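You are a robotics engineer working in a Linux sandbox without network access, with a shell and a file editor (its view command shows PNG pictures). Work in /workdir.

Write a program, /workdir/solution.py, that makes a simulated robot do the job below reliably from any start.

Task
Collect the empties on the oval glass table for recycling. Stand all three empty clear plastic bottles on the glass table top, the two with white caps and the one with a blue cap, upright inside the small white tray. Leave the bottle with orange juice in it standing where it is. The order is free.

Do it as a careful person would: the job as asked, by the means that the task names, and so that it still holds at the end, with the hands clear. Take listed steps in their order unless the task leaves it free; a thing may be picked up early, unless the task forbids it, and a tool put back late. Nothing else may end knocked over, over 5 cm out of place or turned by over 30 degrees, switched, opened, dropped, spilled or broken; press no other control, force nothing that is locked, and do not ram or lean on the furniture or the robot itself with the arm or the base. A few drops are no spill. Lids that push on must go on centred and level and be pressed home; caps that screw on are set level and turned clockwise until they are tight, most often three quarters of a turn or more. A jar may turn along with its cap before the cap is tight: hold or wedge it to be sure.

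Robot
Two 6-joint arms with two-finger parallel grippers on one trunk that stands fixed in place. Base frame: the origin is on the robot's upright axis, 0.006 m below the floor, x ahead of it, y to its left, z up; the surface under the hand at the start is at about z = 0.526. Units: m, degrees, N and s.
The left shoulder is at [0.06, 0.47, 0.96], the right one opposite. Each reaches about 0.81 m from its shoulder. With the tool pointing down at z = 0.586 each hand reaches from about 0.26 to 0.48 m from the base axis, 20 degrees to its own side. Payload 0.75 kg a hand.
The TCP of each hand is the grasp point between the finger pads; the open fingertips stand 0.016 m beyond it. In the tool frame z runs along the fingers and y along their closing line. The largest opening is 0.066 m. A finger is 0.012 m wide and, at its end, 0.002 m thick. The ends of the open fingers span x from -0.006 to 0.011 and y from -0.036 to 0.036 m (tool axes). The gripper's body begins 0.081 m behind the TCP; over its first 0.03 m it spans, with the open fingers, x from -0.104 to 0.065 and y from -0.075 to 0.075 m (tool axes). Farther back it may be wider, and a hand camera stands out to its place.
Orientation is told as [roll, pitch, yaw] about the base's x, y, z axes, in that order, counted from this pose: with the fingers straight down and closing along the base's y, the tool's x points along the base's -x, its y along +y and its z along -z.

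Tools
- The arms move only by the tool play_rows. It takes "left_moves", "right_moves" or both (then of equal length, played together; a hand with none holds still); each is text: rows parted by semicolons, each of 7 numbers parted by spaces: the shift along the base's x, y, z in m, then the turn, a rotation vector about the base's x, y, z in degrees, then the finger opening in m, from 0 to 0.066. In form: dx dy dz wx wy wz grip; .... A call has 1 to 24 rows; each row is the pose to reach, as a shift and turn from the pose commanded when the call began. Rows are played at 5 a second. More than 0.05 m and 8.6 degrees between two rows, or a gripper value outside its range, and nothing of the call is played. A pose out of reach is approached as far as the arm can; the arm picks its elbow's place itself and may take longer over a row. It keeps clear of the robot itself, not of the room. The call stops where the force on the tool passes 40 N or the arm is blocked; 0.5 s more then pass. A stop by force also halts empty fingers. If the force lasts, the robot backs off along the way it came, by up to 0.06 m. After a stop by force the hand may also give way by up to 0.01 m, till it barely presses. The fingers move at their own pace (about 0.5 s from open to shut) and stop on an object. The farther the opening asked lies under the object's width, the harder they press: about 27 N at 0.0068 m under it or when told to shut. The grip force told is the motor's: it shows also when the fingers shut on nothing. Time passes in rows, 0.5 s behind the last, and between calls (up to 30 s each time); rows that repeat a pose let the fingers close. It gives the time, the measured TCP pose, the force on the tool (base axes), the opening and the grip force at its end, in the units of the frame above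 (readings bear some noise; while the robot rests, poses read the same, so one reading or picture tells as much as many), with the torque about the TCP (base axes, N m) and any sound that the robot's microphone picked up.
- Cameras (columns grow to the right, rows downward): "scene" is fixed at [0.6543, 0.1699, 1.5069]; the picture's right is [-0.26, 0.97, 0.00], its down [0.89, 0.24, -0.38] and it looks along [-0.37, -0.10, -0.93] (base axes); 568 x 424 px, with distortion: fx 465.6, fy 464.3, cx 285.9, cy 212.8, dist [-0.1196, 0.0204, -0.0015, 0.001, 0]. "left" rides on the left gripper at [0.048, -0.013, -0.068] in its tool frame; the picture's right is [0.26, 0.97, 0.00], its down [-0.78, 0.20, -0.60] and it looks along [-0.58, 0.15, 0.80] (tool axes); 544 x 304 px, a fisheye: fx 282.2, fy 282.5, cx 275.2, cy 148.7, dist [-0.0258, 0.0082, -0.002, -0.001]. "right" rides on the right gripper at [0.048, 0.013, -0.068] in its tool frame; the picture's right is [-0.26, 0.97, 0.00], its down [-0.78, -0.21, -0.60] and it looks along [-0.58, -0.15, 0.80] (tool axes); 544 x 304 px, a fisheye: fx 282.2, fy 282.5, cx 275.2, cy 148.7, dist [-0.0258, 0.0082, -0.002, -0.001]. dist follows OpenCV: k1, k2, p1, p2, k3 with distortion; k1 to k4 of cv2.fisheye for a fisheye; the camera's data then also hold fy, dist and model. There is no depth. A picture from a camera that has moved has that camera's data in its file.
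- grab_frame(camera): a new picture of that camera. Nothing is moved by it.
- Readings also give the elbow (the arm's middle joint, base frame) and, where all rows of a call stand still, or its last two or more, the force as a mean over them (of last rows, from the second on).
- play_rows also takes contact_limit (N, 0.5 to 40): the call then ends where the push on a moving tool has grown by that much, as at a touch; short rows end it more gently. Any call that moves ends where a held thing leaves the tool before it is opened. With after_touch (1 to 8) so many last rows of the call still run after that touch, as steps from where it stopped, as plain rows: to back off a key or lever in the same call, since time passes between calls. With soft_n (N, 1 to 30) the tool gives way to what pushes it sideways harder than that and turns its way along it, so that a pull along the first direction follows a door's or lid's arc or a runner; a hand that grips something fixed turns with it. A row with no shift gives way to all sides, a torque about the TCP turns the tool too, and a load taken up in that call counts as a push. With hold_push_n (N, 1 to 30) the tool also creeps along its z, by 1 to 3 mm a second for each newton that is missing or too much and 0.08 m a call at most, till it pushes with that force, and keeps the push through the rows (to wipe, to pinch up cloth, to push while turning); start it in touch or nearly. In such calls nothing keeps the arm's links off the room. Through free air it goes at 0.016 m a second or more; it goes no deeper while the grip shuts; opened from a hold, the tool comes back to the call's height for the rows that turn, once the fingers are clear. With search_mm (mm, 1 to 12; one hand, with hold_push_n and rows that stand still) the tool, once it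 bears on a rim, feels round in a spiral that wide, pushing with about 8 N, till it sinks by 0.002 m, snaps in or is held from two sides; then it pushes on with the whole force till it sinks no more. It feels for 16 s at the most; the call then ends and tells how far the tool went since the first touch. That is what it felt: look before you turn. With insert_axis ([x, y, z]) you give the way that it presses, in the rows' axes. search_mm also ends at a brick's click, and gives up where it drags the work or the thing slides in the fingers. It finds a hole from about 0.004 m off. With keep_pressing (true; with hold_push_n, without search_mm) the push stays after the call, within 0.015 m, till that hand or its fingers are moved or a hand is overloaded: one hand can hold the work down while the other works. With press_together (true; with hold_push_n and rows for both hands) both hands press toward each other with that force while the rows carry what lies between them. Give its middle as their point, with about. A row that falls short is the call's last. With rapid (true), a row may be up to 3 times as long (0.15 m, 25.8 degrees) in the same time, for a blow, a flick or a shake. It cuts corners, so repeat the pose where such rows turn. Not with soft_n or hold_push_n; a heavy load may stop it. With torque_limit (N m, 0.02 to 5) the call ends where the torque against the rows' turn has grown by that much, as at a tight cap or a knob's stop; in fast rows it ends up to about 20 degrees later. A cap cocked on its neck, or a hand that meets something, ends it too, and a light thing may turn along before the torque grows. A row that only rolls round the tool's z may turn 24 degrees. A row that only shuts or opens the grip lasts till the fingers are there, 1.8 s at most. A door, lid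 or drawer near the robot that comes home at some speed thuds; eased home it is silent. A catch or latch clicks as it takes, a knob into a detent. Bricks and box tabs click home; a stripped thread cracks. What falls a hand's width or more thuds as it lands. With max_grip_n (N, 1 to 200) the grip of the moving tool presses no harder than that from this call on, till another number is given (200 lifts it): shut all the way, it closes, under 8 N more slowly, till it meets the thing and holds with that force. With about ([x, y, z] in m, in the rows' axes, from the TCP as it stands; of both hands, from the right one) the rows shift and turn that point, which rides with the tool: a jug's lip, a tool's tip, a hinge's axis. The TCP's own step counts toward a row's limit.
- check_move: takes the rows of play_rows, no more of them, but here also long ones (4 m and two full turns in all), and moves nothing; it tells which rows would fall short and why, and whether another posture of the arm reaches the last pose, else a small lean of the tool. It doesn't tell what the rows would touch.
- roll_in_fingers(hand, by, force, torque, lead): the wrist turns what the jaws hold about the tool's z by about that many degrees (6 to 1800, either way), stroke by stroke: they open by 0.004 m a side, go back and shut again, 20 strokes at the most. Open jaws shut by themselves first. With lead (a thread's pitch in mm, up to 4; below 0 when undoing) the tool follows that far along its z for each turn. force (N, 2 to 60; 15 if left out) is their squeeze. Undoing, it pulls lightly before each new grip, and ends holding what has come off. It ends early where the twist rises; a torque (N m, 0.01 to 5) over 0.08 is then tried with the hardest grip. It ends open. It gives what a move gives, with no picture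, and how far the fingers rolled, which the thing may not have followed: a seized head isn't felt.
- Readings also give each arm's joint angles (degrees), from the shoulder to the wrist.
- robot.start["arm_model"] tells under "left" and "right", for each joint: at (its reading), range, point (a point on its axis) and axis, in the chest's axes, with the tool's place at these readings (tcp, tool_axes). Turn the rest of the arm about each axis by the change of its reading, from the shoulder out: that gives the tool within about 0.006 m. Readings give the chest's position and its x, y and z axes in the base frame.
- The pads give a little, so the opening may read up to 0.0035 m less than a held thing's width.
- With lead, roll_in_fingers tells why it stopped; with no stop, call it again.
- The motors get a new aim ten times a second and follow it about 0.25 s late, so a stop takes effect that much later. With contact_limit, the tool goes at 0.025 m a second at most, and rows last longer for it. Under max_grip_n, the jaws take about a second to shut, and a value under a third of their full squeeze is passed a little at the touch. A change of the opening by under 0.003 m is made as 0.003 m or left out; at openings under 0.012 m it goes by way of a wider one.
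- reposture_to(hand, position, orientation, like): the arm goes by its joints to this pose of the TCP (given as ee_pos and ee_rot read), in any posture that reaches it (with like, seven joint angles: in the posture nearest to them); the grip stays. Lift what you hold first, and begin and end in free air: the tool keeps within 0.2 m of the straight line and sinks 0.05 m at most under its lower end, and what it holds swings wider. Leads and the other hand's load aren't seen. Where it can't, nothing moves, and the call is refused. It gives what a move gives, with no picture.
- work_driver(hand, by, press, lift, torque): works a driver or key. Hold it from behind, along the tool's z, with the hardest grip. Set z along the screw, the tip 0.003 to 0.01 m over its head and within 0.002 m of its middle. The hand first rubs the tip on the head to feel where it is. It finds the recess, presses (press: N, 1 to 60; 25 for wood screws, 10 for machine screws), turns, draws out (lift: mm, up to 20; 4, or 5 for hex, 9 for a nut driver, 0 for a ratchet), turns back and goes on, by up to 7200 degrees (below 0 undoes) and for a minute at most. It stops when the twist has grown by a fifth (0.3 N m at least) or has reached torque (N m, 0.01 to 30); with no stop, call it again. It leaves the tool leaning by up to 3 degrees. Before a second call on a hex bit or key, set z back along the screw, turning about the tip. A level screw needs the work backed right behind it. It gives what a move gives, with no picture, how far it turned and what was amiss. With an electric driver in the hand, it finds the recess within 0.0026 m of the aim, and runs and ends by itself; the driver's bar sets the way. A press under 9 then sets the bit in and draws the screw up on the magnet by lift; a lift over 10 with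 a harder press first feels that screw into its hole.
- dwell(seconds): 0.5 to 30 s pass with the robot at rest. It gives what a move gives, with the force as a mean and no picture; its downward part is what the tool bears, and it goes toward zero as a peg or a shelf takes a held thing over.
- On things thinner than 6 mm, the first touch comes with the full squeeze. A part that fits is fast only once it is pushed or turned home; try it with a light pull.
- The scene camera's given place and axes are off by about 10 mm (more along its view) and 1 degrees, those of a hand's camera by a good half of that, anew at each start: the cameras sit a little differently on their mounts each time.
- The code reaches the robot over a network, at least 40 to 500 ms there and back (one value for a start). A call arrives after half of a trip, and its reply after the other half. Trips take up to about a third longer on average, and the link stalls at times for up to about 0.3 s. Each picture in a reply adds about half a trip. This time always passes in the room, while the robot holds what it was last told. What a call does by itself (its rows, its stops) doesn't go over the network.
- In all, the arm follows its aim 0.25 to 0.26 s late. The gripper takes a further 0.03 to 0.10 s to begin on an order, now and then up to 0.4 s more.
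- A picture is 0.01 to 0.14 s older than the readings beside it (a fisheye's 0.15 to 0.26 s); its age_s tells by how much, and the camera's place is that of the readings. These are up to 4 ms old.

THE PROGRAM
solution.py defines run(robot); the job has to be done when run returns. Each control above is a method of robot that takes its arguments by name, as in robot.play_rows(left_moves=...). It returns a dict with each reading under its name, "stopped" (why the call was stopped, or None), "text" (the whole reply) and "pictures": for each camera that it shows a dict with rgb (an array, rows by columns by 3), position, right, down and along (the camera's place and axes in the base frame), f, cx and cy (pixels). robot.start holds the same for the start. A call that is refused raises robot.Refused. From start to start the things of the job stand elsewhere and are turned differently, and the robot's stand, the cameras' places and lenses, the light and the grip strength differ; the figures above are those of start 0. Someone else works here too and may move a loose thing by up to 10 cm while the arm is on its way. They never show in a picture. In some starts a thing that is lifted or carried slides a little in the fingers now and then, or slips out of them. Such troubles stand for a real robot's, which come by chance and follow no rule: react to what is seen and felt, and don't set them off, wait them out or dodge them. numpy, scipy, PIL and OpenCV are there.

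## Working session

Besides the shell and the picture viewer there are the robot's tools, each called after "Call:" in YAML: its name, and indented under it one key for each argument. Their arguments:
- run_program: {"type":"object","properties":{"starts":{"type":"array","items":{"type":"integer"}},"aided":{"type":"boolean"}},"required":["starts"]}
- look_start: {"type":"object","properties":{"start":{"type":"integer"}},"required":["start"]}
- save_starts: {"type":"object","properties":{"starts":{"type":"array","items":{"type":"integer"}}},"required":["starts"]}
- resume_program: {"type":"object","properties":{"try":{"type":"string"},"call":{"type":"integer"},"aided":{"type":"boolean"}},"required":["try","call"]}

Start 0 reads:
time: 0.0
left_ee_pos: [0.3703, 0.2992, 0.9427]
left_ee_rot: [0.3, 0.6, 0.0]
left_force: [0.1, -0.1, 0.0]
left_moment: [-0.03, -0.05, -0.02]
left_width: 0.0661
left_gripper_force: 0.0
left_joint angles: [28.8, 3.7, 0.0, 108.4, 0.0, 68.6, 28.7]
left_elbow: [0.1289, 0.4318, 1.256]
right_ee_pos: [0.2872, -0.0317, 0.8767]
right_ee_rot: [-0.7, 0.5, 0.1]
right_force: [-0.4, 0.1, -0.1]
right_moment: [0.0, 0.01, -0.02]
right_width: 0.0661
right_gripper_force: 0.0
right_joint angles: [62.6, 33.3, 0.0, 76.6, 0.1, 71.0, 62.4]
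right_elbow: [0.159, -0.28, 1.1779]
chest position: [0.0001, -0.0001, 0.9599]
chest axes: [[1.0, 0.0, 0.0], [0.0, 1.0, 0.0], [0.0, 0.0, 1.0]]
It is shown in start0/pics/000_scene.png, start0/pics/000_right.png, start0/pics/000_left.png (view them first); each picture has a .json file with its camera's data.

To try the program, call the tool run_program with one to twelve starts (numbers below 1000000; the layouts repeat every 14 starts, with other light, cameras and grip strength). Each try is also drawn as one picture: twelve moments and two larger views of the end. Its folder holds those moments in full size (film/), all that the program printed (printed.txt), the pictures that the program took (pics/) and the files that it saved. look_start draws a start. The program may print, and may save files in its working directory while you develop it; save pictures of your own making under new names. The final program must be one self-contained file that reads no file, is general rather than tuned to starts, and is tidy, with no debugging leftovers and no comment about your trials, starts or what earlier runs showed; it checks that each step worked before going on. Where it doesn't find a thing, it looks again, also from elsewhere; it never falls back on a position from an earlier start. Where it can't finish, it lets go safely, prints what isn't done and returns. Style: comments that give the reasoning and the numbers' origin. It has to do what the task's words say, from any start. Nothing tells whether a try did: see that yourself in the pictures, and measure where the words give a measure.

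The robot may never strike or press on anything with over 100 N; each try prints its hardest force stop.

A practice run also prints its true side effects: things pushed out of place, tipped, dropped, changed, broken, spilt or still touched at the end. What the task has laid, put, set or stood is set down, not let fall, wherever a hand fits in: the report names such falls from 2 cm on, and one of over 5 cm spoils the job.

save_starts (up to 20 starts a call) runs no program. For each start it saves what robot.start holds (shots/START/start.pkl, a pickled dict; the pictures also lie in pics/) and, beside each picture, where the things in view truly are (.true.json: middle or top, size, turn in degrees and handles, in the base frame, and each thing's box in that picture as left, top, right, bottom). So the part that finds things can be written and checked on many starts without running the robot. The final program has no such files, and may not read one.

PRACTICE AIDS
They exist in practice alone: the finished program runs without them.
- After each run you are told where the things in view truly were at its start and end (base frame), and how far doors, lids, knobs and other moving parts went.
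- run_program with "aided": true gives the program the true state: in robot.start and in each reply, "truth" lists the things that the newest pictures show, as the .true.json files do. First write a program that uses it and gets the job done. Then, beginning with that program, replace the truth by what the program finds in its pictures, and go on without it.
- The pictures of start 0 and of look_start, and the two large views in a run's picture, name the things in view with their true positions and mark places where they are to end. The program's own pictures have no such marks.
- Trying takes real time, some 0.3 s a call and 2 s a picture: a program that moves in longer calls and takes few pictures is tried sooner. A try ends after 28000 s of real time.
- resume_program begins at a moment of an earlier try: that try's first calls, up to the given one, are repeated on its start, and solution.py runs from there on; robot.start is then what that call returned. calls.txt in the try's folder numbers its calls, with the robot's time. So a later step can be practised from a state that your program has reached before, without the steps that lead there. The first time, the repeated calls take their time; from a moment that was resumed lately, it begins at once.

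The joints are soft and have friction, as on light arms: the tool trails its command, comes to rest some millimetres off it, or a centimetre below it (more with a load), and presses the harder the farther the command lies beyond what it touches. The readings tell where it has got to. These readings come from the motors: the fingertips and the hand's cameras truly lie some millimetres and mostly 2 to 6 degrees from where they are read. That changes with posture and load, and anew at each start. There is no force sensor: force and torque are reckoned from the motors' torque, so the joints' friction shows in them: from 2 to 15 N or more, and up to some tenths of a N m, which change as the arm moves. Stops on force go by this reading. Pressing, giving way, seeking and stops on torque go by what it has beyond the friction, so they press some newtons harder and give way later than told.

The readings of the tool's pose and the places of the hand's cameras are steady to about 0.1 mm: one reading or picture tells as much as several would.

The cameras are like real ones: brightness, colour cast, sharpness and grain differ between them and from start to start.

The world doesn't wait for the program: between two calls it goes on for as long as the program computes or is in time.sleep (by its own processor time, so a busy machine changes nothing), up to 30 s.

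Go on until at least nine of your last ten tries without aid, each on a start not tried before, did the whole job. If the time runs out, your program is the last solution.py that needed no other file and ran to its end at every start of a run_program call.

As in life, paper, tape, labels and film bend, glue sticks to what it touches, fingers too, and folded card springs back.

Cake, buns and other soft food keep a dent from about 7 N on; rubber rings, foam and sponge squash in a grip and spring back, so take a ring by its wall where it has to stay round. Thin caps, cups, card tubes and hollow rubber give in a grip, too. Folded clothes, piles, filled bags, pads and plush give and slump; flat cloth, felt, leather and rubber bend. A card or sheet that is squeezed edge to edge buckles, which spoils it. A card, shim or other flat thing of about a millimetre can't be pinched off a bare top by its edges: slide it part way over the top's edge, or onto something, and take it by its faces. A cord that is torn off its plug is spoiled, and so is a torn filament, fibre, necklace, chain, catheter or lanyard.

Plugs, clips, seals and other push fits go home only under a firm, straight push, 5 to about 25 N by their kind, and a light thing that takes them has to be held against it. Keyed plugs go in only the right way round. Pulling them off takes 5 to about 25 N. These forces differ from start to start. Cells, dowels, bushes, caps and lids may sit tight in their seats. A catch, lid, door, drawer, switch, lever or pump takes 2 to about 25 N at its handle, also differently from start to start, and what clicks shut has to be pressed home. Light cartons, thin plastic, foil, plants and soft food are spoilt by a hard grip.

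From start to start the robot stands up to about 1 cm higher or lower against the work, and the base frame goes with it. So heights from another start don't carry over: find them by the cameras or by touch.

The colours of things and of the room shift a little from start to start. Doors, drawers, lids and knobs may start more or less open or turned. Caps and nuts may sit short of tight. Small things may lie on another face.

```bash
cd /workdir; ls -laR . | head -50; for f in start0/pics/*.json; do echo $f; cat $f; echo; done; nproc; python3 -c "import cv2, scipy, numpy; print(cv2.__version__, scipy.__version__, numpy.__version__)"; pip list 2>/dev/null
```

```text
.:
total 16
drwxr-xr-x  4 agent agent 4096 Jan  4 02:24 .
drwxr-xr-x 22 root  root  4096 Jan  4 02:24 ..
drwxr-xr-x  2 agent agent 4096 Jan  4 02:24 pics
drwxr-xr-x  3 agent agent 4096 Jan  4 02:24 start0

./pics:
total 8
drwxr-xr-x 2 agent agent 4096 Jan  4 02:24 .
drwxr-xr-x 4 agent agent 4096 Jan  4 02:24 ..

./start0:
total 12
drwxr-xr-x 3 agent agent 4096 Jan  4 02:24 .
drwxr-xr-x 4 agent agent 4096 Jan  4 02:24 ..
drwxr-xr-x 2 agent agent 4096 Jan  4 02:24 pics

./start0/pics:
total 860
drwxr-xr-x 2 agent agent   4096 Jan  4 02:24 .
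drwxr-xr-x 3 agent agent   4096 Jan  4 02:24 ..
-rw-r--r-- 1 agent agent    273 Jan  1  1970 000_left.json
-rw-r--r-- 1 agent agent 224230 Jan  1  1970 000_left.png
-rw-r--r-- 1 agent agent    275 Jan  1  1970 000_right.json
-rw-r--r-- 1 agent agent 258948 Jan  1  1970 000_right.png
-rw-r--r-- 1 agent agent    275 Jan  1  1970 000_scene.json
-rw-r--r-- 1 agent agent 369182 Jan  1  1970 000_scene.png
start0/pics/000_left.json
{"position": [0.3254, 0.2866, 1.0116], "right": [-0.255, 0.9669, 0.0081], "down": [0.7829, 0.2016, 0.5886], "along": [0.5675, 0.1565, -0.8084], "f": 282.2, "cx": 275.2, "cy": 148.7, "fy": 282.5, "dist": [-0.0258, 0.0082, -0.002, -0.001], "model": "fisheye", "age_s": 0.171}
start0/pics/000_right.json
{"position": [0.2403, -0.0182, 0.9444], "right": [0.255, 0.9668, -0.0149], "down": [0.7813, -0.197, 0.5923], "along": [0.5697, -0.1626, -0.8056], "f": 282.2, "cx": 275.2, "cy": 148.7, "fy": 282.5, "dist": [-0.0258, 0.0082, -0.002, -0.001], "model": "fisheye", "age_s": 0.175}
start0/pics/000_scene.json
{"position": [0.6543, 0.1699, 1.5069], "right": [-0.2616, 0.9652, 0.0], "down": [0.8935, 0.2422, -0.3782], "along": [-0.3651, -0.099, -0.9257], "f": 465.6, "cx": 285.9, "cy": 212.8, "fy": 464.3, "dist": [-0.1196, 0.0204, -0.0015, 0.001, 0], "model": "radial", "age_s": 0.052}
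2
4.12.0 1.16.1 2.3.5
```

View /workdir/start0/pics/000_scene.png

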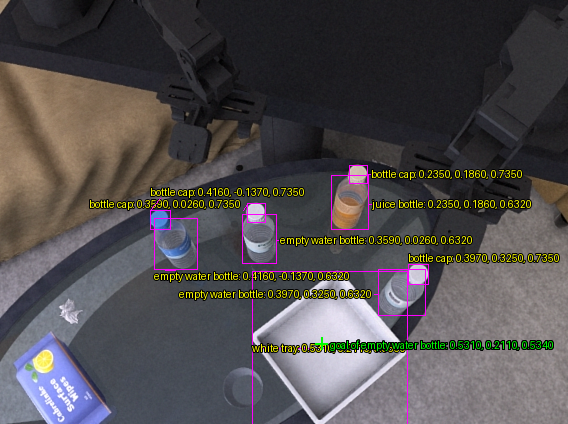

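View /workdir/start0/pics/000_right.png

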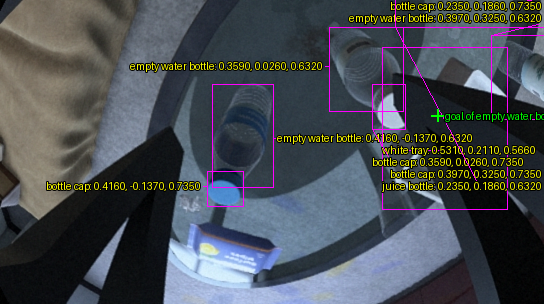

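View /workdir/start0/pics/000_left.png

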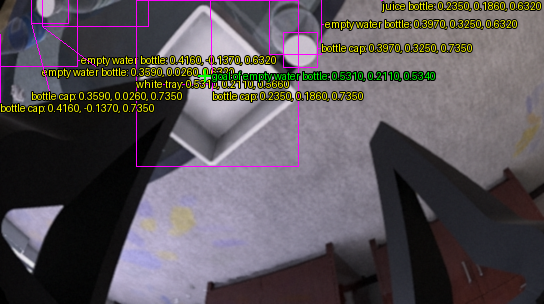

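Call:
save_starts:
  starts: [0,1,2,3,4,5,6,7,8,9,10,11,12,13,14,15,16,17,18,19]

```text
shots/0: start.pkl, pics/000_scene.true.json, pics/000_right.true.json, pics/000_left.true.json
shots/1: start.pkl, pics/000_scene.true.json, pics/000_right.true.json, pics/000_left.true.json
shots/2: start.pkl, pics/000_scene.true.json, pics/000_right.true.json, pics/000_left.true.json
shots/3: start.pkl, pics/000_scene.true.json, pics/000_right.true.json, pics/000_left.true.json
shots/4: start.pkl, pics/000_scene.true.json, pics/000_right.true.json, pics/000_left.true.json
shots/5: start.pkl, pics/000_scene.true.json, pics/000_right.true.json, pics/000_left.true.json
shots/6: start.pkl, pics/000_scene.true.json, pics/000_right.true.json, pics/000_left.true.json
shots/7: start.pkl, pics/000_scene.true.json, pics/000_right.true.json, pics/000_left.true.json
shots/8: start.pkl, pics/000_scene.true.json, pics/000_right.true.json, pics/000_left.true.json
shots/9: start.pkl, pics/000_scene.true.json, pics/000_right.true.json, pics/000_left.true.json
shots/10: start.pkl, pics/000_scene.true.json, pics/000_right.true.json, pics/000_left.true.json
shots/11: start.pkl, pics/000_scene.true.json, pics/000_right.true.json, pics/000_left.true.json
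shots/12: start.pkl, pics/000_scene.true.json, pics/000_right.true.json, pics/000_left.true.json
shots/13: start.pkl, pics/000_scene.true.json, pics/000_right.true.json, pics/000_left.true.json
shots/14: start.pkl, pics/000_scene.true.json, pics/000_right.true.json, pics/000_left.true.json
shots/15: start.pkl, pics/000_scene.true.json, pics/000_right.true.json, pics/000_left.true.json
shots/16: start.pkl, pics/000_scene.true.json, pics/000_right.true.json, pics/000_left.true.json
shots/17: start.pkl, pics/000_scene.true.json, pics/000_right.true.json, pics/000_left.true.json
shots/18: start.pkl, pics/000_scene.true.json, pics/000_right.true.json, pics/000_left.true.json
shots/19: start.pkl, pics/000_scene.true.json, pics/000_right.true.json, pics/000_left.true.json
```

```bash
cd /workdir; ls shots/0 shots/0/pics; cat shots/0/pics/000_scene.true.json; echo; python3 -c "
import pickle
d=pickle.load(open('shots/0/start.pkl','rb'))
for k,v in d.items():
    if k=='pictures':
        for c,p in v.items():
            print(c,{a:(b if a!='rgb' else b.shape) for a,b in p.items()})
    else: print(k,repr(v))
"
```

```text
shots/0:
pics
start.pkl

shots/0/pics:
000_left.json
000_left.png
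000_left.true.json
000_right.json
000_right.png
000_right.true.json
000_scene.json
000_scene.png
000_scene.true.json
{"time_s": 0.0, "things": [{"name": "empty water bottle", "centre": [0.416, -0.137, 0.632], "size": [0.062, 0.062, 0.213], "yaw": -160.0, "tilt": 0, "foot_top_z": [0.526, 0.739], "box": [154, 218, 197, 269]}, {"name": "white tray", "centre": [0.531, 0.211, 0.566], "size": [0.21, 0.2, 0.08], "yaw": 143.0, "tilt": 0, "foot_top_z": [0.526, 0.606], "box": [252, 271, 407, 425]}, {"name": "empty water bottle", "centre": [0.359, 0.026, 0.632], "size": [0.062, 0.062, 0.213], "yaw": 161.0, "tilt": 0, "foot_top_z": [0.526, 0.739], "box": [242, 214, 276, 263]}, {"name": "empty water bottle", "centre": [0.397, 0.325, 0.632], "size": [0.062, 0.062, 0.213], "yaw": -69.0, "tilt": 0, "foot_top_z": [0.526, 0.739], "box": [378, 269, 425, 315]}, {"name": "bottle cap", "centre": [0.359, 0.026, 0.735], "size": [0.033, 0.033, 0.014], "yaw": 161.0, "tilt": 0, "foot_top_z": [0.728, 0.742], "box": [247, 203, 265, 222]}, {"name": "bottle cap", "centre": [0.397, 0.325, 0.735], "size": [0.033, 0.033, 0.014], "yaw": -69.0, "tilt": 0, "foot_top_z": [0.728, 0.742], "box": [408, 264, 428, 284]}, {"name": "bottle cap", "centre": [0.416, -0.137, 0.735], "size": [0.033, 0.033, 0.014], "yaw": -160.0, "tilt": 0, "foot_top_z": [0.728, 0.742], "box": [150, 210, 170, 229]}, {"name": "bottle cap", "centre": [0.235, 0.186, 0.735], "size": [0.033, 0.033, 0.014], "yaw": -166.0, "tilt": 0, "foot_top_z": [0.728, 0.742], "box": [349, 165, 367, 183]}, {"name": "juice bottle", "centre": [0.235, 0.186, 0.632], "size": [0.062, 0.062, 0.213], "yaw": -166.0, "tilt": 0, "foot_top_z": [0.526, 0.739], "box": [331, 175, 368, 229]}]}
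stopped None
text 'time: 0.0\nleft_ee_pos: [0.3703, 0.2992, 0.9427]\nleft_ee_rot: [0.3, 0.6, 0.0]\nleft_force: [0.1, -0.1, 0.0]\nleft_moment: [-0.03, -0.05, -0.02]\nleft_width: 0.0661\nleft_gripper_force: 0.0\nleft_joint angles: [28.8, 3.7, 0.0, 108.4, 0.0, 68.6, 28.7]\nleft_elbow: [0.1289, 0.4318, 1.256]\nright_ee_pos: [0.2872, -0.0317, 0.8767]\nright_ee_rot: [-0.7, 0.5, 0.1]\nright_force: [-0.4, 0.1, -0.1]\nright_moment: [0.0, 0.01, -0.02]\nright_width: 0.0661\nright_gripper_force: 0.0\nright_joint angles: [62.6, 33.3, 0.0, 76.6, 0.1, 71.0, 62.4]\nright_elbow: [0.159, -0.28, 1.1779]\nchest position: [0.0001, -0.0001, 0.9599]\nchest axes: [[1.0, 0.0, 0.0], [0.0, 1.0, 0.0], [0.0, 0.0, 1.0]]'
time 0.0
left_ee_pos [0.3703, 0.2992, 0.9427]
left_ee_rot [0.3, 0.6, 0.0]
left_force [0.1, -0.1, 0.0]
left_moment [-0.03, -0.05, -0.02]
left_width 0.0661
left_gripper_force 0.0
left_joint angles [28.8, 3.7, 0.0, 108.4, 0.0, 68.6, 28.7]
left_elbow [0.1289, 0.4318, 1.256]
right_ee_pos [0.2872, -0.0317, 0.8767]
right_ee_rot [-0.7, 0.5, 0.1]
right_force [-0.4, 0.1, -0.1]
right_moment [0.0, 0.01, -0.02]
right_width 0.0661
right_gripper_force 0.0
right_joint angles [62.6, 33.3, 0.0, 76.6, 0.1, 71.0, 62.4]
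right_elbow [0.159, -0.28, 1.1779]
chest position [0.0001, -0.0001, 0.9599]
chest axes [[1.0, 0.0, 0.0], [0.0, 1.0, 0.0], [0.0, 0.0, 1.0]]
scene {'position': array([0.6543, 0.1699, 1.5069]), 'right': array([-0.2616,  0.9652,  0.    ]), 'down': array([ 0.8935,  0.2422, -0.3782]), 'along': array([-0.3651, -0.099 , -0.9257]), 'f': 465.6, 'cx': 285.9, 'cy': 212.8, 'fy': 464.3, 'dist': array([-0.1196,  0.0204, -0.0015,  0.001 ,  0.    ]), 'model': 'radial', 'age_s': 0.052, 'rgb': (424, 568, 3)}
right {'position': array([ 0.2403, -0.0182,  0.9444]), 'right': array([ 0.255 ,  0.9668, -0.0149]), 'down': array([ 0.7813, -0.197 ,  0.5923]), 'along': array([ 0.5697, -0.1626, -0.8056]), 'f': 282.2, 'cx': 275.2, 'cy': 148.7, 'fy': 282.5, 'dist': array([-0.0258,  0.0082, -0.002 , -0.001 ]), 'model': 'fisheye', 'age_s': 0.175, 'rgb': (304, 544, 3)}
left {'position': array([0.3254, 0.2866, 1.0116]), 'right': array([-0.255 ,  0.9669,  0.0081]), 'down': array([0.7829, 0.2016, 0.5886]), 'along': array([ 0.5675,  0.1565, -0.8084]), 'f': 282.2, 'cx': 275.2, 'cy': 148.7, 'fy': 282.5, 'dist': array([-0.0258,  0.0082, -0.002 , -0.001 ]), 'model': 'fisheye', 'age_s': 0.171, 'rgb': (304, 544, 3)}
arm_model {'left': {'at': [28.79, 3.72, 0.0, 108.41, 0.03, 68.6, 28.69], 'range': [[-175.0, 175.0], [-104.0, 70.0], [0.0, 0.0], [2.0, 178.0], [-175.0, 175.0], [-105.0, 126.0], [-175.0, 175.0]], 'point': [[0.06, 0.47, -0.048], [0.06, 0.47, 0.0], [0.06, 0.47, 0.0], [0.1291, 0.432, 0.2955], [0.2915, 0.3428, 0.2202], [0.3727, 0.2982, 0.1825], [0.3715, 0.2988, 0.0777]], 'axis': [[0.0, 0.0, -1.0], [0.4815, 0.8764, 0.0], [0.0, 0.0, 0.0], [0.4815, 0.8764, 0.0], [-0.8118, 0.4461, 0.3768], [0.4814, 0.8765, -0.0005], [0.0115, -0.0057, 0.9999]], 'slides': [False, False, False, False, False, False, False], 'tcp': [0.3705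, 0.2993, -0.0173], 'tool_axes': [[-0.9999, 0.0006, 0.0107], [0.0007, 1.0, 0.0057], [-0.0107, 0.0057, -0.9999]]}, 'right': {'at': [62.55, 33.26, 0.0, 76.56, 0.11, 71.05, 62.42], 'range': [[-175.0, 175.0], [-104.0, 70.0], [0.0, 0.0], [2.0, 178.0], [-175.0, 175.0], [-105.0, 126.0], [-175.0, 175.0]], 'point': [[0.06, -0.47, -0.0481], [0.06, -0.47, 0.0], [0.06, -0.47, 0.0], [0.1588, -0.2798, 0.2182], [0.2455, -0.1128, 0.1504], [0.2889, -0.0293, 0.1165], [0.288, -0.0307, 0.0117]], 'axis': [[0.0, 0.0, 1.0], [-0.8874, 0.4609, 0.0], [0.0, 0.0, 0.0], [-0.8874, 0.4609, 0.0], [0.4336, 0.8349, -0.3391], [-0.8871, 0.4615, 0.0019], [-0.0087, -0.0126, -0.9999]], 'slides': [False, False, False, False, False, False, False], 'tcp': [0.2872, -0.0318, -0.0832], 'tool_axes': [[-1.0, -0.0009, 0.0079], [-0.001, 0.9999, -0.0126], [-0.0079, -0.0126, -0.9999]]}}
```

```bash
cd /workdir; mkdir -p my; python3 -c "
import pickle, numpy as np, cv2
ims=[]
for s in range(20):
    d=pickle.load(open(f'shots/{s}/start.pkl','rb'))
    im=d['pictures']['scene']['rgb'][:,:,::-1].copy()
    cv2.putText(im,str(s),(5,25),0,0.8,(0,255,255),2)
    ims.append(im)
for k in range(3):
    sub=ims[k*6:k*6+6]
    cv2.imwrite(f'my/sheet{k}.png',np.vstack([np.hstack(sub[:3]),np.hstack(sub[3:])]))
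"
```

```text
(no output)
```

View /workdir/my/sheet0.png

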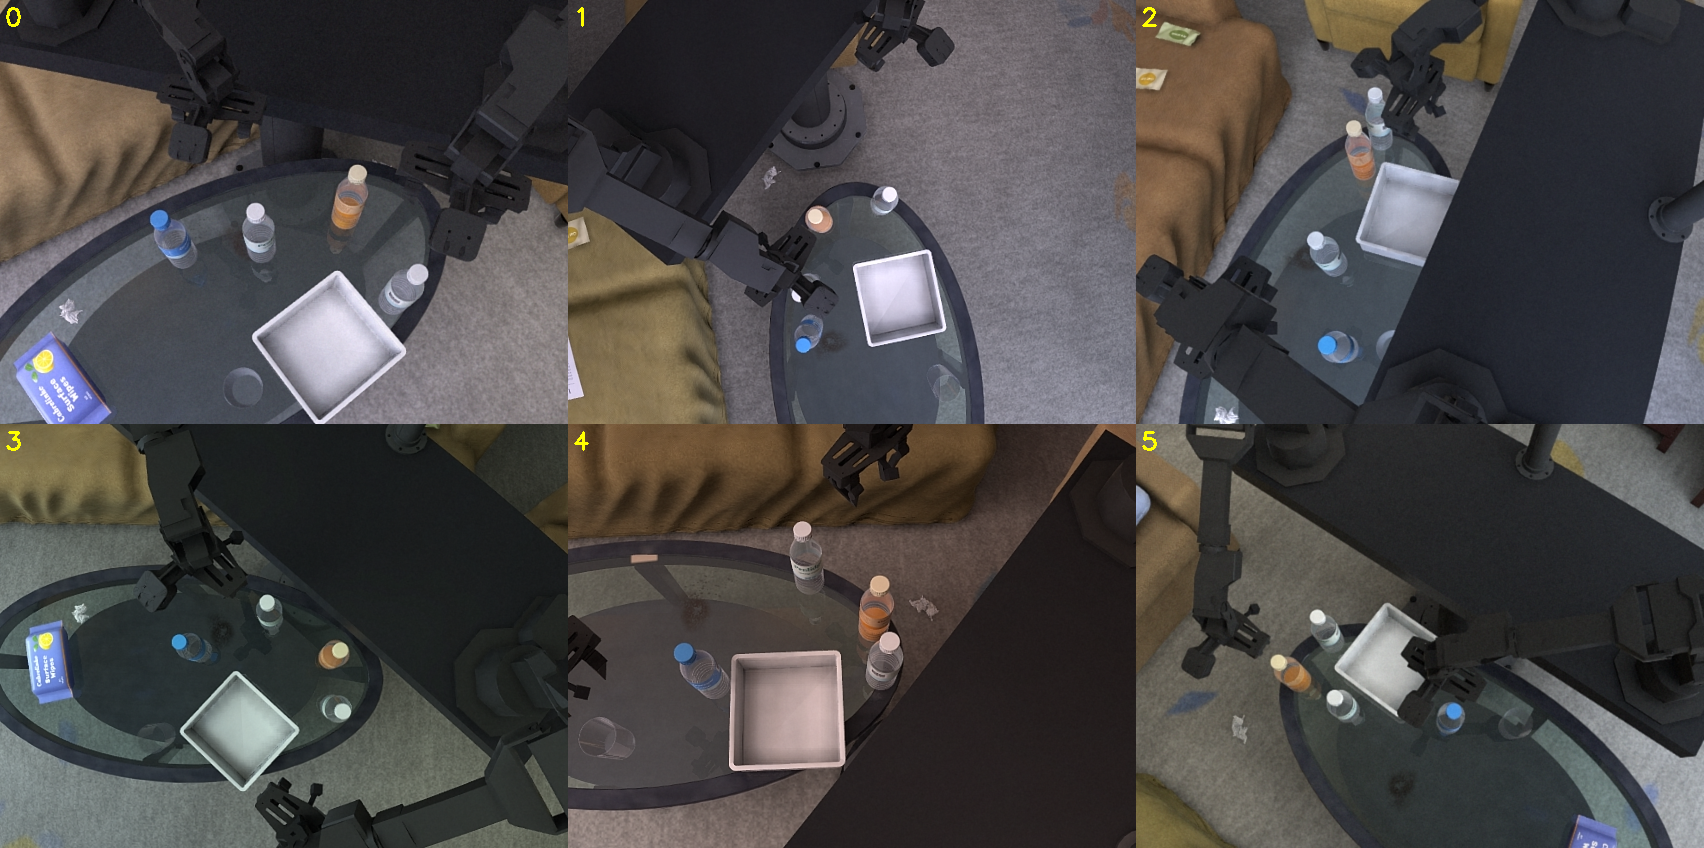

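View /workdir/my/sheet1.png

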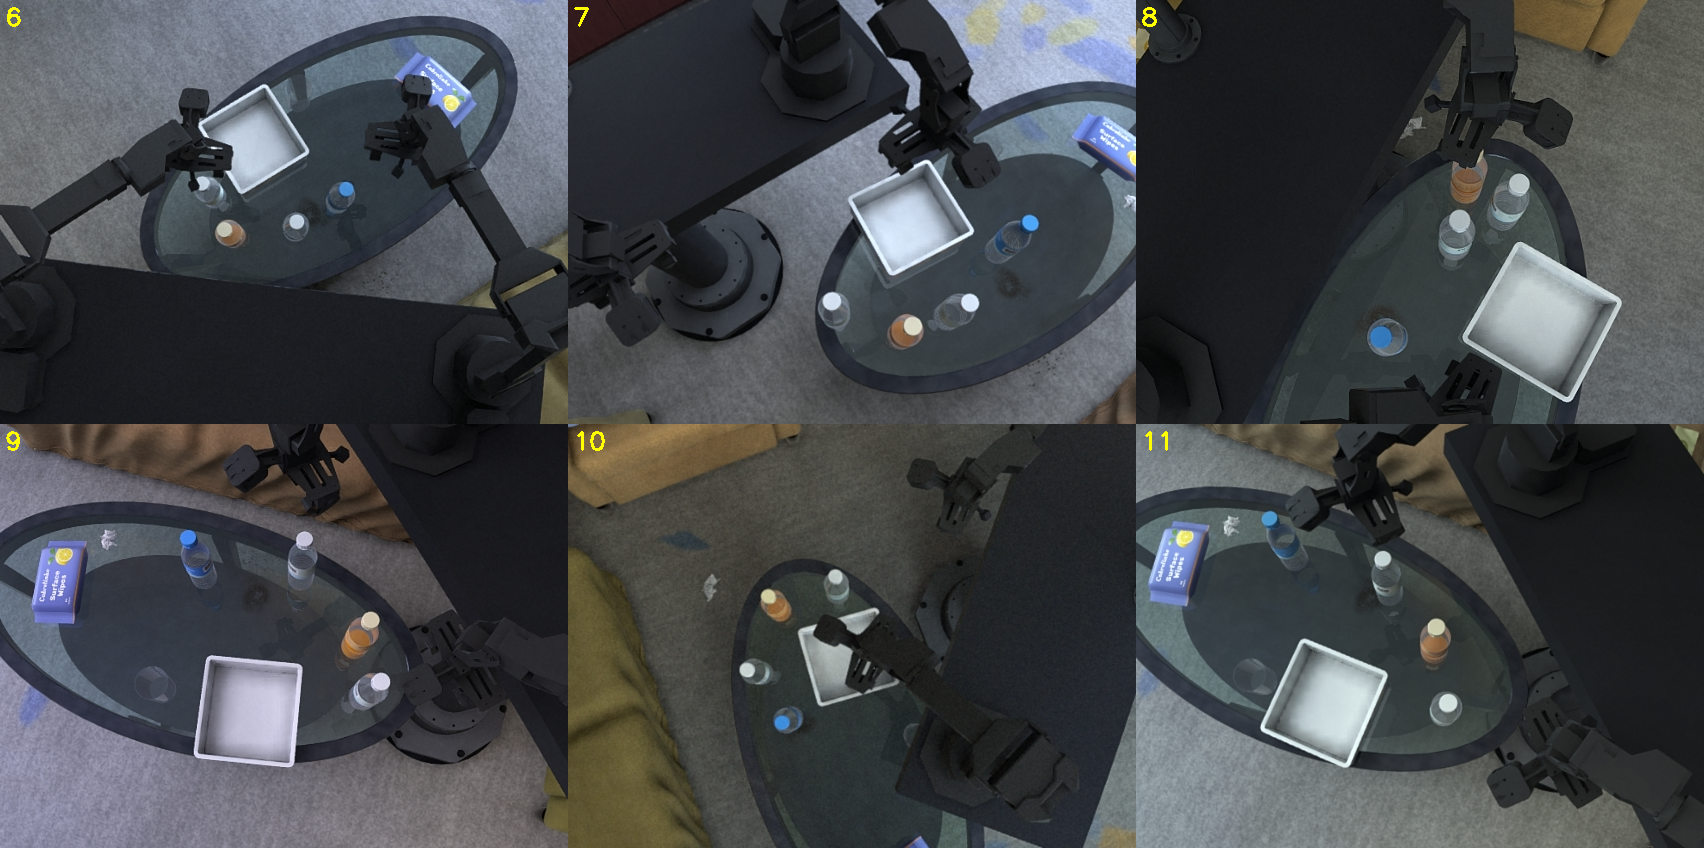

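View /workdir/my/sheet2.png

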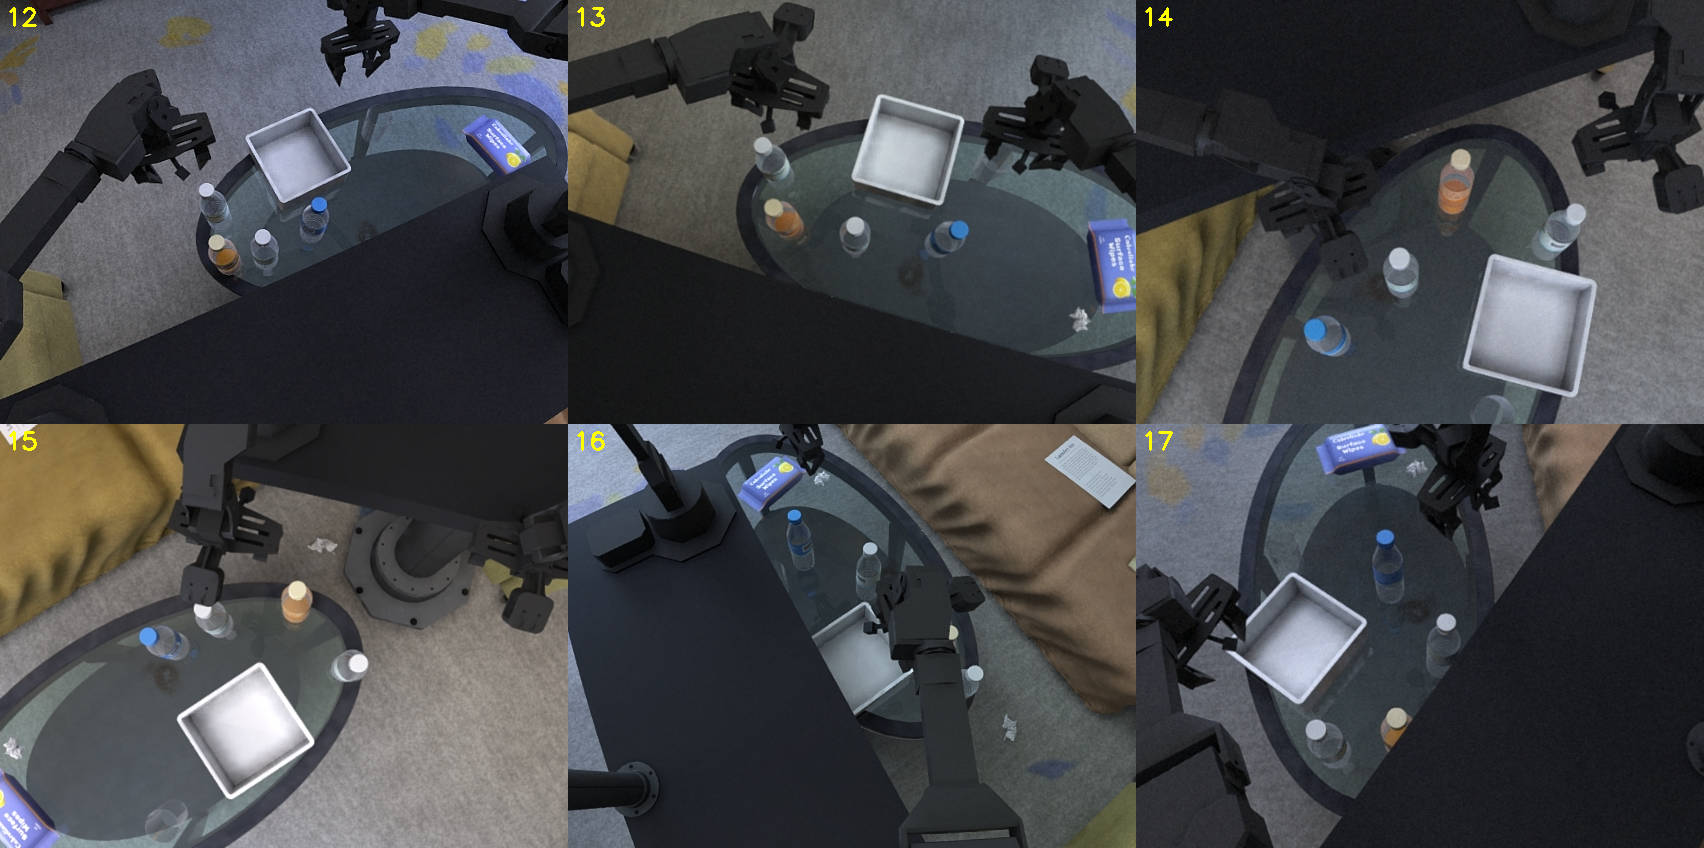

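```bash
cd /workdir; python3 -c "
import pickle, json, numpy as np
for s in range(20):
    d=pickle.load(open(f'shots/{s}/start.pkl','rb'))
    th={}
    for c in ['scene','left','right']:
        for t in json.load(open(f'shots/{s}/pics/000_{c}.true.json'))['things']:
            th.setdefault((t['name'],tuple(t['centre'])),[t,[]])[1].append(c[0])
    p=d['pictures']['scene']
    print('---',s,'L',d['left_ee_pos'],d['left_ee_rot'],'R',d['right_ee_pos'],d['right_ee_rot'],'cam',p['position'],p['along'],p['f'], d['chest position'])
    for k,(t,c) in sorted(th.items()):
        if t['name']!='bottle cap': print('   ',t['name'],t['centre'],t['size'],t['yaw'],t['foot_top_z'],c)
"
```

```text
--- 0 L [0.3703, 0.2992, 0.9427] [0.3, 0.6, 0.0] R [0.2872, -0.0317, 0.8767] [-0.7, 0.5, 0.1] cam [0.6543 0.1699 1.5069] [-0.3651 -0.099  -0.9257] 465.6 [0.0001, -0.0001, 0.9599]
    empty water bottle [0.359, 0.026, 0.632] [0.062, 0.062, 0.213] 161.0 [0.526, 0.739] ['s', 'l', 'r']
    empty water bottle [0.397, 0.325, 0.632] [0.062, 0.062, 0.213] -69.0 [0.526, 0.739] ['s', 'l', 'r']
    empty water bottle [0.416, -0.137, 0.632] [0.062, 0.062, 0.213] -160.0 [0.526, 0.739] ['s', 'l', 'r']
    juice bottle [0.235, 0.186, 0.632] [0.062, 0.062, 0.213] -166.0 [0.526, 0.739] ['s', 'l', 'r']
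    white tray [0.531, 0.211, 0.566] [0.21, 0.2, 0.08] 143.0 [0.526, 0.606] ['s', 'l', 'r']
--- 1 L [0.2891, -0.0105, 0.8963] [0.7, 0.3, -0.1] R [0.3702, -0.4435, 0.8521] [-0.1, 0.9, 0.2] cam [ 0.4444 -0.3575  1.5479] [-0.0525  0.0727 -0.996 ] 371.0 [0.0, 0.0, 0.9599]
    empty water bottle [0.424, -0.505, 0.632] [0.062, 0.062, 0.213] 150.0 [0.526, 0.739] ['s', 'l', 'r']
    empty water bottle [0.456, -0.204, 0.632] [0.062, 0.062, 0.213] 165.0 [0.526, 0.739] ['s', 'l', 'r']
    empty water bottle [0.498, -0.591, 0.632] [0.062, 0.062, 0.213] 34.0 [0.526, 0.739] ['s', 'l', 'r']
    juice bottle [0.349, -0.343, 0.632] [0.062, 0.062, 0.213] -166.0 [0.526, 0.739] ['s', 'l', 'r']
    white tray [0.637, -0.385, 0.566] [0.21, 0.2, 0.08] -43.0 [0.526, 0.606] ['s', 'l', 'r']
--- 2 L [0.3664, 0.4512, 0.9167] [0.2, 0.9, 0.0] R [0.2882, 0.0156, 0.8493] [-0.7, 0.4, 0.1] cam [0.1157 0.3971 1.5102] [ 0.1442 -0.3364 -0.9306] 406.7 [-0.0, 0.0001, 0.9601]
    empty water bottle [0.287, 0.438, 0.626] [0.062, 0.062, 0.213] -104.0 [0.52, 0.733] ['s', 'l', 'r']
    empty water bottle [0.4, 0.268, 0.626] [0.062, 0.062, 0.213] 166.0 [0.52, 0.733] ['s', 'l', 'r']
    empty water bottle [0.443, -0.094, 0.626] [0.062, 0.062, 0.213] 125.0 [0.52, 0.733] ['s', 'l', 'r']
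    juice bottle [0.447, 0.006, 0.626] [0.062, 0.062, 0.213] -24.0 [0.52, 0.733] ['s', 'l', 'r']
    used glass [0.181, 0.393, 0.57] [0.072, 0.07, 0.1] 6.0 [0.52, 0.62] ['s', 'l', 'r']
    white tray [0.273, 0.091, 0.56] [0.21, 0.2, 0.08] 98.0 [0.52, 0.6] ['s', 'l', 'r']
--- 3 L [0.4827, 0.3144, 0.863] [0.4, 1.1, 0.0] R [0.2838, -0.0566, 0.9216] [-0.6, 0.3, 0.0] cam [0.3495 0.1659 1.5657] [-0.0844 -0.0764 -0.9935] 386.5 [-0.0, -0.0002, 0.96]
    empty water bottle [0.241, 0.011, 0.631] [0.062, 0.062, 0.213] -83.0 [0.525, 0.738] ['s', 'l', 'r']
    empty water bottle [0.306, 0.286, 0.631] [0.062, 0.062, 0.213] -33.0 [0.525, 0.738] ['s', 'l', 'r']
    empty water bottle [0.432, -0.071, 0.631] [0.062, 0.062, 0.213] -35.0 [0.525, 0.738] ['s', 'l', 'r']
    juice bottle [0.213, 0.197, 0.631] [0.062, 0.062, 0.213] -170.0 [0.525, 0.738] ['s', 'l', 'r']
    white tray [0.505, 0.151, 0.565] [0.21, 0.2, 0.08] -90.0 [0.525, 0.605] ['s', 'l', 'r']
--- 4 L [0.5223, 0.2924, 0.8497] [0.3, 0.6, -0.1] R [0.4155, -0.2115, 0.8637] [-0.7, 0.8, 0.0] cam [0.1389 0.1784 1.5047] [ 0.2172 -0.2673 -0.9388] 494.5 [-0.0, -0.0001, 0.9601]
    empty water bottle [0.254, -0.073, 0.621] [0.062, 0.062, 0.213] 67.0 [0.515, 0.728] ['s', 'l', 'r']
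    empty water bottle [0.503, -0.144, 0.621] [0.062, 0.062, 0.213] -128.0 [0.515, 0.728] ['s', 'l', 'r']
    empty water bottle [0.504, 0.153, 0.621] [0.062, 0.062, 0.213] -147.0 [0.515, 0.728] ['s', 'l', 'r']
    juice bottle [0.329, -0.145, 0.621] [0.062, 0.062, 0.213] -79.0 [0.515, 0.728] ['s', 'l', 'r']
    used glass [0.569, 0.365, 0.565] [0.072, 0.07, 0.1] -49.0 [0.515, 0.615] ['s', 'l', 'r']
    white tray [0.342, 0.106, 0.555] [0.21, 0.2, 0.08] -49.0 [0.515, 0.595] ['s', 'l', 'r']
--- 5 L [0.3368, 0.1061, 0.888] [0.6, 0.5, -0.1] R [0.4855, -0.2777, 0.836] [-0.6, 1.1, 0.1] cam [0.505  0.1718 1.8199] [-0.2359 -0.1638 -0.9579] 510.2 [-0.0, -0.0, 0.96]
    empty water bottle [0.348, -0.218, 0.628] [0.062, 0.062, 0.213] 88.0 [0.522, 0.735] ['s', 'l', 'r']
    empty water bottle [0.352, 0.153, 0.628] [0.062, 0.062, 0.213] 178.0 [0.522, 0.735] ['s', 'l', 'r']
    empty water bottle [0.473, -0.075, 0.628] [0.062, 0.062, 0.213] 166.0 [0.522, 0.735] ['s', 'l', 'r']
    juice bottle [0.481, -0.227, 0.628] [0.062, 0.062, 0.213] -32.0 [0.522, 0.735] ['s', 'l', 'r']
    used glass [0.274, 0.291, 0.572] [0.072, 0.07, 0.1] -2.0 [0.522, 0.622] ['s', 'l', 'r']
    white tray [0.307, -0.046, 0.562] [0.21, 0.2, 0.08] -2.0 [0.522, 0.602] ['s', 'l', 'r']
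--- 6 L [0.3936, 0.1398, 0.9012] [0.7, 0.5, 0.0] R [0.4473, -0.2356, 0.9266] [-0.5, 0.6, 0.1] cam [ 0.2005 -0.0525  1.8592] [ 0.1201  0.0124 -0.9927] 510.2 [0.0, -0.0, 0.96]
    empty water bottle [0.321, -0.064, 0.636] [0.062, 0.062, 0.213] 2.0 [0.529, 0.742] ['s', 'l', 'r']
    empty water bottle [0.384, 0.157, 0.636] [0.062, 0.062, 0.213] 62.0 [0.529, 0.742] ['s', 'l', 'r']
    empty water bottle [0.407, -0.166, 0.636] [0.062, 0.062, 0.213] -14.0 [0.529, 0.742] ['s', 'l', 'r']
    juice bottle [0.286, 0.094, 0.636] [0.062, 0.062, 0.213] -172.0 [0.529, 0.742] ['s', 'l', 'r']
    white tray [0.536, 0.068, 0.569] [0.21, 0.2, 0.08] -142.0 [0.529, 0.61] ['s', 'l', 'r']
--- 7 L [0.3386, 0.4926, 0.9201] [-0.1, 0.9, 0.1] R [0.2844, 0.047, 0.9156] [-1.0, 0.4, 0.1] cam [0.5494 0.2325 1.5393] [-0.2772  0.1852 -0.9428] 439.2 [0.0, 0.0, 0.9599]
    empty water bottle [0.427, 0.268, 0.624] [0.062, 0.062, 0.213] 96.0 [0.518, 0.731] ['s', 'l', 'r']
    empty water bottle [0.509, 0.67, 0.624] [0.062, 0.062, 0.213] -81.0 [0.518, 0.731] ['s', 'l', 'r']
    empty water bottle [0.566, 0.476, 0.624] [0.062, 0.062, 0.213] 111.0 [0.518, 0.731] ['s', 'l', 'r']
    juice bottle [0.543, 0.365, 0.624] [0.062, 0.062, 0.213] -28.0 [0.518, 0.731] ['s', 'l', 'r']
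    white tray [0.337, 0.525, 0.558] [0.21, 0.2, 0.08] -95.0 [0.518, 0.598] ['s', 'l', 'r']
--- 8 L [0.2837, 0.054, 0.8384] [1.2, 0.6, -0.1] R [0.4151, -0.2938, 0.8439] [-0.5, 0.9, 0.1] cam [ 0.3648 -0.2284  1.526 ] [-0.1117  0.2226 -0.9685] 510.2 [-0.0001, -0.0001, 0.9599]
    empty water bottle [0.289, -0.254, 0.624] [0.062, 0.062, 0.213] 50.0 [0.517, 0.73] ['s', 'l', 'r']
    empty water bottle [0.315, -0.039, 0.624] [0.062, 0.062, 0.213] 86.0 [0.517, 0.73] ['s', 'l', 'r']
    empty water bottle [0.373, 0.058, 0.624] [0.062, 0.062, 0.213] -177.0 [0.517, 0.73] ['s', 'l', 'r']
    juice bottle [0.284, 0.075, 0.624] [0.062, 0.062, 0.213] 156.0 [0.517, 0.73] ['s', 'l', 'r']
    used glass [0.553, -0.344, 0.567] [0.072, 0.07, 0.1] -174.0 [0.517, 0.617] ['s', 'l', 'r']
    white tray [0.518, -0.104, 0.557] [0.21, 0.2, 0.08] -4.0 [0.517, 0.597] ['s', 'l', 'r']
--- 9 L [0.2843, -0.0458, 0.8366] [0.9, 0.3, -0.1] R [0.3678, -0.3929, 0.9249] [-0.3, 0.5, 0.1] cam [ 0.5867 -0.0502  1.5712] [-0.1172 -0.2347 -0.965 ] 464.8 [-0.0001, -0.0, 0.96]
    empty water bottle [0.348, -0.407, 0.62] [0.062, 0.062, 0.213] -24.0 [0.513, 0.726] ['s', 'l', 'r']
    empty water bottle [0.355, -0.088, 0.62] [0.062, 0.062, 0.213] -65.0 [0.513, 0.726] ['s', 'l', 'r']
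    empty water bottle [0.555, -0.516, 0.62] [0.062, 0.062, 0.213] 90.0 [0.513, 0.726] ['s', 'l', 'r']
    juice bottle [0.314, -0.2, 0.62] [0.062, 0.062, 0.213] -163.0 [0.513, 0.726] ['s', 'l', 'r']
    white tray [0.597, -0.168, 0.553] [0.21, 0.2, 0.08] 58.0 [0.513, 0.593] ['s', 'l', 'r']
--- 10 L [0.3286, 0.3629, 0.8935] [0.4, 1.0, -0.1] R [0.288, 0.0181, 0.9195] [-0.9, 0.4, 0.1] cam [0.3496 0.4422 1.8914] [ 0.0374 -0.099  -0.9944] 510.2 [-0.0002, -0.0001, 0.9601]
    empty water bottle [0.467, 0.565, 0.63] [0.062, 0.062, 0.213] 70.0 [0.523, 0.736] ['s', 'l', 'r']
    empty water bottle [0.479, 0.201, 0.63] [0.062, 0.062, 0.213] -25.0 [0.523, 0.736] ['s', 'l', 'r']
    empty water bottle [0.589, 0.482, 0.63] [0.062, 0.062, 0.213] 117.0 [0.523, 0.736] ['s', 'l', 'r']
    juice bottle [0.609, 0.303, 0.63] [0.062, 0.062, 0.213] 12.0 [0.523, 0.736] ['s', 'l', 'r']
    used glass [0.141, 0.485, 0.573] [0.072, 0.07, 0.1] 42.0 [0.523, 0.624] ['s', 'l', 'r']
    white tray [0.384, 0.358, 0.563] [0.21, 0.2, 0.08] 38.0 [0.523, 0.603] ['s', 'l', 'r']
--- 11 L [0.2883, -0.0095, 0.8557] [0.8, 0.4, -0.1] R [0.3778, -0.4485, 0.9091] [-0.1, 1.1, 0.1] cam [ 0.4623 -0.0994  1.6036] [-0.1053 -0.2162 -0.9707] 480.2 [0.0001, 0.0001, 0.9601]
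    empty water bottle [0.375, -0.46, 0.622] [0.062, 0.062, 0.213] 14.0 [0.516, 0.729] ['s', 'l', 'r']
    empty water bottle [0.38, -0.152, 0.622] [0.062, 0.062, 0.213] -86.0 [0.516, 0.729] ['s', 'l', 'r']
    empty water bottle [0.549, -0.641, 0.622] [0.062, 0.062, 0.213] -43.0 [0.516, 0.729] ['s', 'l', 'r']
    juice bottle [0.339, -0.29, 0.622] [0.062, 0.062, 0.213] -168.0 [0.516, 0.729] ['s', 'l', 'r']
    white tray [0.605, -0.274, 0.556] [0.21, 0.2, 0.08] 43.0 [0.516, 0.596] ['s', 'l', 'r']
--- 12 L [0.4038, 0.107, 0.9274] [0.7, 0.6, 0.0] R [0.4955, -0.2902, 0.8671] [-0.4, 0.6, 0.1] cam [0.0842 0.0618 1.4869] [ 0.3058 -0.1426 -0.9414] 382.5 [-0.0, 0.0001, 0.9601]
    empty water bottle [0.285, 0.005, 0.636] [0.062, 0.062, 0.213] -106.0 [0.53, 0.743] ['s', 'l', 'r']
    empty water bottle [0.302, -0.133, 0.636] [0.062, 0.062, 0.213] 86.0 [0.53, 0.743] ['s', 'l', 'r']
    empty water bottle [0.431, 0.074, 0.636] [0.062, 0.062, 0.213] -90.0 [0.53, 0.743] ['s', 'l', 'r']
    juice bottle [0.313, 0.096, 0.636] [0.062, 0.062, 0.213] 146.0 [0.53, 0.743] ['s', 'l', 'r']
    used glass [0.499, -0.427, 0.58] [0.072, 0.07, 0.1] 176.0 [0.53, 0.63] ['s', 'l', 'r']
    white tray [0.495, -0.18, 0.57] [0.21, 0.2, 0.08] 3.0 [0.53, 0.61] ['s', 'l', 'r']
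--- 13 L [0.4145, 0.1545, 0.884] [0.5, 0.5, -0.2] R [0.4725, -0.2122, 0.837] [-0.5, 0.6, 0.1] cam [ 0.1722 -0.0376  1.4967] [ 0.1952  0.0601 -0.9789] 419.0 [0.0001, -0.0001, 0.9598]
    empty water bottle [0.309, 0.005, 0.619] [0.062, 0.062, 0.213] 18.0 [0.512, 0.725] ['s', 'l', 'r']
    empty water bottle [0.357, -0.179, 0.619] [0.062, 0.062, 0.213] -48.0 [0.512, 0.725] ['s', 'l', 'r']
    empty water bottle [0.408, 0.22, 0.619] [0.062, 0.062, 0.213] -71.0 [0.512, 0.725] ['s', 'l', 'r']
    juice bottle [0.298, 0.16, 0.619] [0.062, 0.062, 0.213] 156.0 [0.512, 0.725] ['s', 'l', 'r']
    used glass [0.566, -0.247, 0.562] [0.072, 0.07, 0.1] -174.0 [0.512, 0.612] ['s', 'l', 'r']
    white tray [0.537, -0.052, 0.552] [0.21, 0.2, 0.08] 0.0 [0.512, 0.592] ['s', 'l', 'r']
--- 14 L [0.3846, 0.3254, 0.9185] [0.2, 0.6, 0.0] R [0.2859, -0.0418, 0.8572] [-0.7, 0.5, 0.1] cam [ 0.5475 -0.0292  1.5362] [-0.2912  0.1207 -0.949 ] 510.2 [0.0001, -0.0, 0.9599]
    empty water bottle [0.359, 0.026, 0.632] [0.062, 0.062, 0.213] 161.0 [0.526, 0.739] ['s', 'l', 'r']
    empty water bottle [0.397, 0.325, 0.632] [0.062, 0.062, 0.213] -69.0 [0.526, 0.739] ['s', 'l', 'r']
    empty water bottle [0.416, -0.137, 0.632] [0.062, 0.062, 0.213] -160.0 [0.526, 0.739] ['s', 'l', 'r']
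    juice bottle [0.235, 0.186, 0.632] [0.062, 0.062, 0.213] -166.0 [0.526, 0.739] ['s', 'l', 'r']
    white tray [0.531, 0.211, 0.566] [0.21, 0.2, 0.08] 143.0 [0.526, 0.606] ['s', 'l', 'r']
--- 15 L [0.2844, -0.0512, 0.8987] [0.9, 0.3, -0.1] R [0.3365, -0.446, 0.8856] [-0.1, 0.9, 0.1] cam [ 0.5334 -0.3145  1.5401] [-0.1084 -0.026  -0.9938] 441.1 [0.0001, -0.0001, 0.9599]
    empty water bottle [0.424, -0.505, 0.632] [0.062, 0.062, 0.213] 150.0 [0.526, 0.739] ['s', 'l', 'r']
    empty water bottle [0.456, -0.204, 0.632] [0.062, 0.062, 0.213] 165.0 [0.526, 0.739] ['s', 'l', 'r']
    empty water bottle [0.498, -0.591, 0.632] [0.062, 0.062, 0.213] 34.0 [0.526, 0.739] ['s', 'l', 'r']
    juice bottle [0.349, -0.343, 0.632] [0.062, 0.062, 0.213] -166.0 [0.526, 0.739] ['s', 'l', 'r']
    white tray [0.637, -0.385, 0.566] [0.21, 0.2, 0.08] -43.0 [0.526, 0.606] ['s', 'l', 'r']
--- 16 L [0.3422, 0.4575, 0.8723] [0.1, 0.9, -0.1] R [0.2889, 0.0069, 0.8844] [-0.8, 0.3, 0.1] cam [ 0.1303 -0.1453  1.4874] [ 0.1808  0.3196 -0.9302] 388.8 [-0.0001, 0.0, 0.9599]Traceback (most recent call last):
  File "<string>", line 12, in <module>
    if t['name']!='bottle cap': print('   ',t['name'],t['centre'],t['size'],t['yaw'],t['foot_top_z'],c)
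                                                                  ~^^^^^^^^
KeyError: 'size'
```

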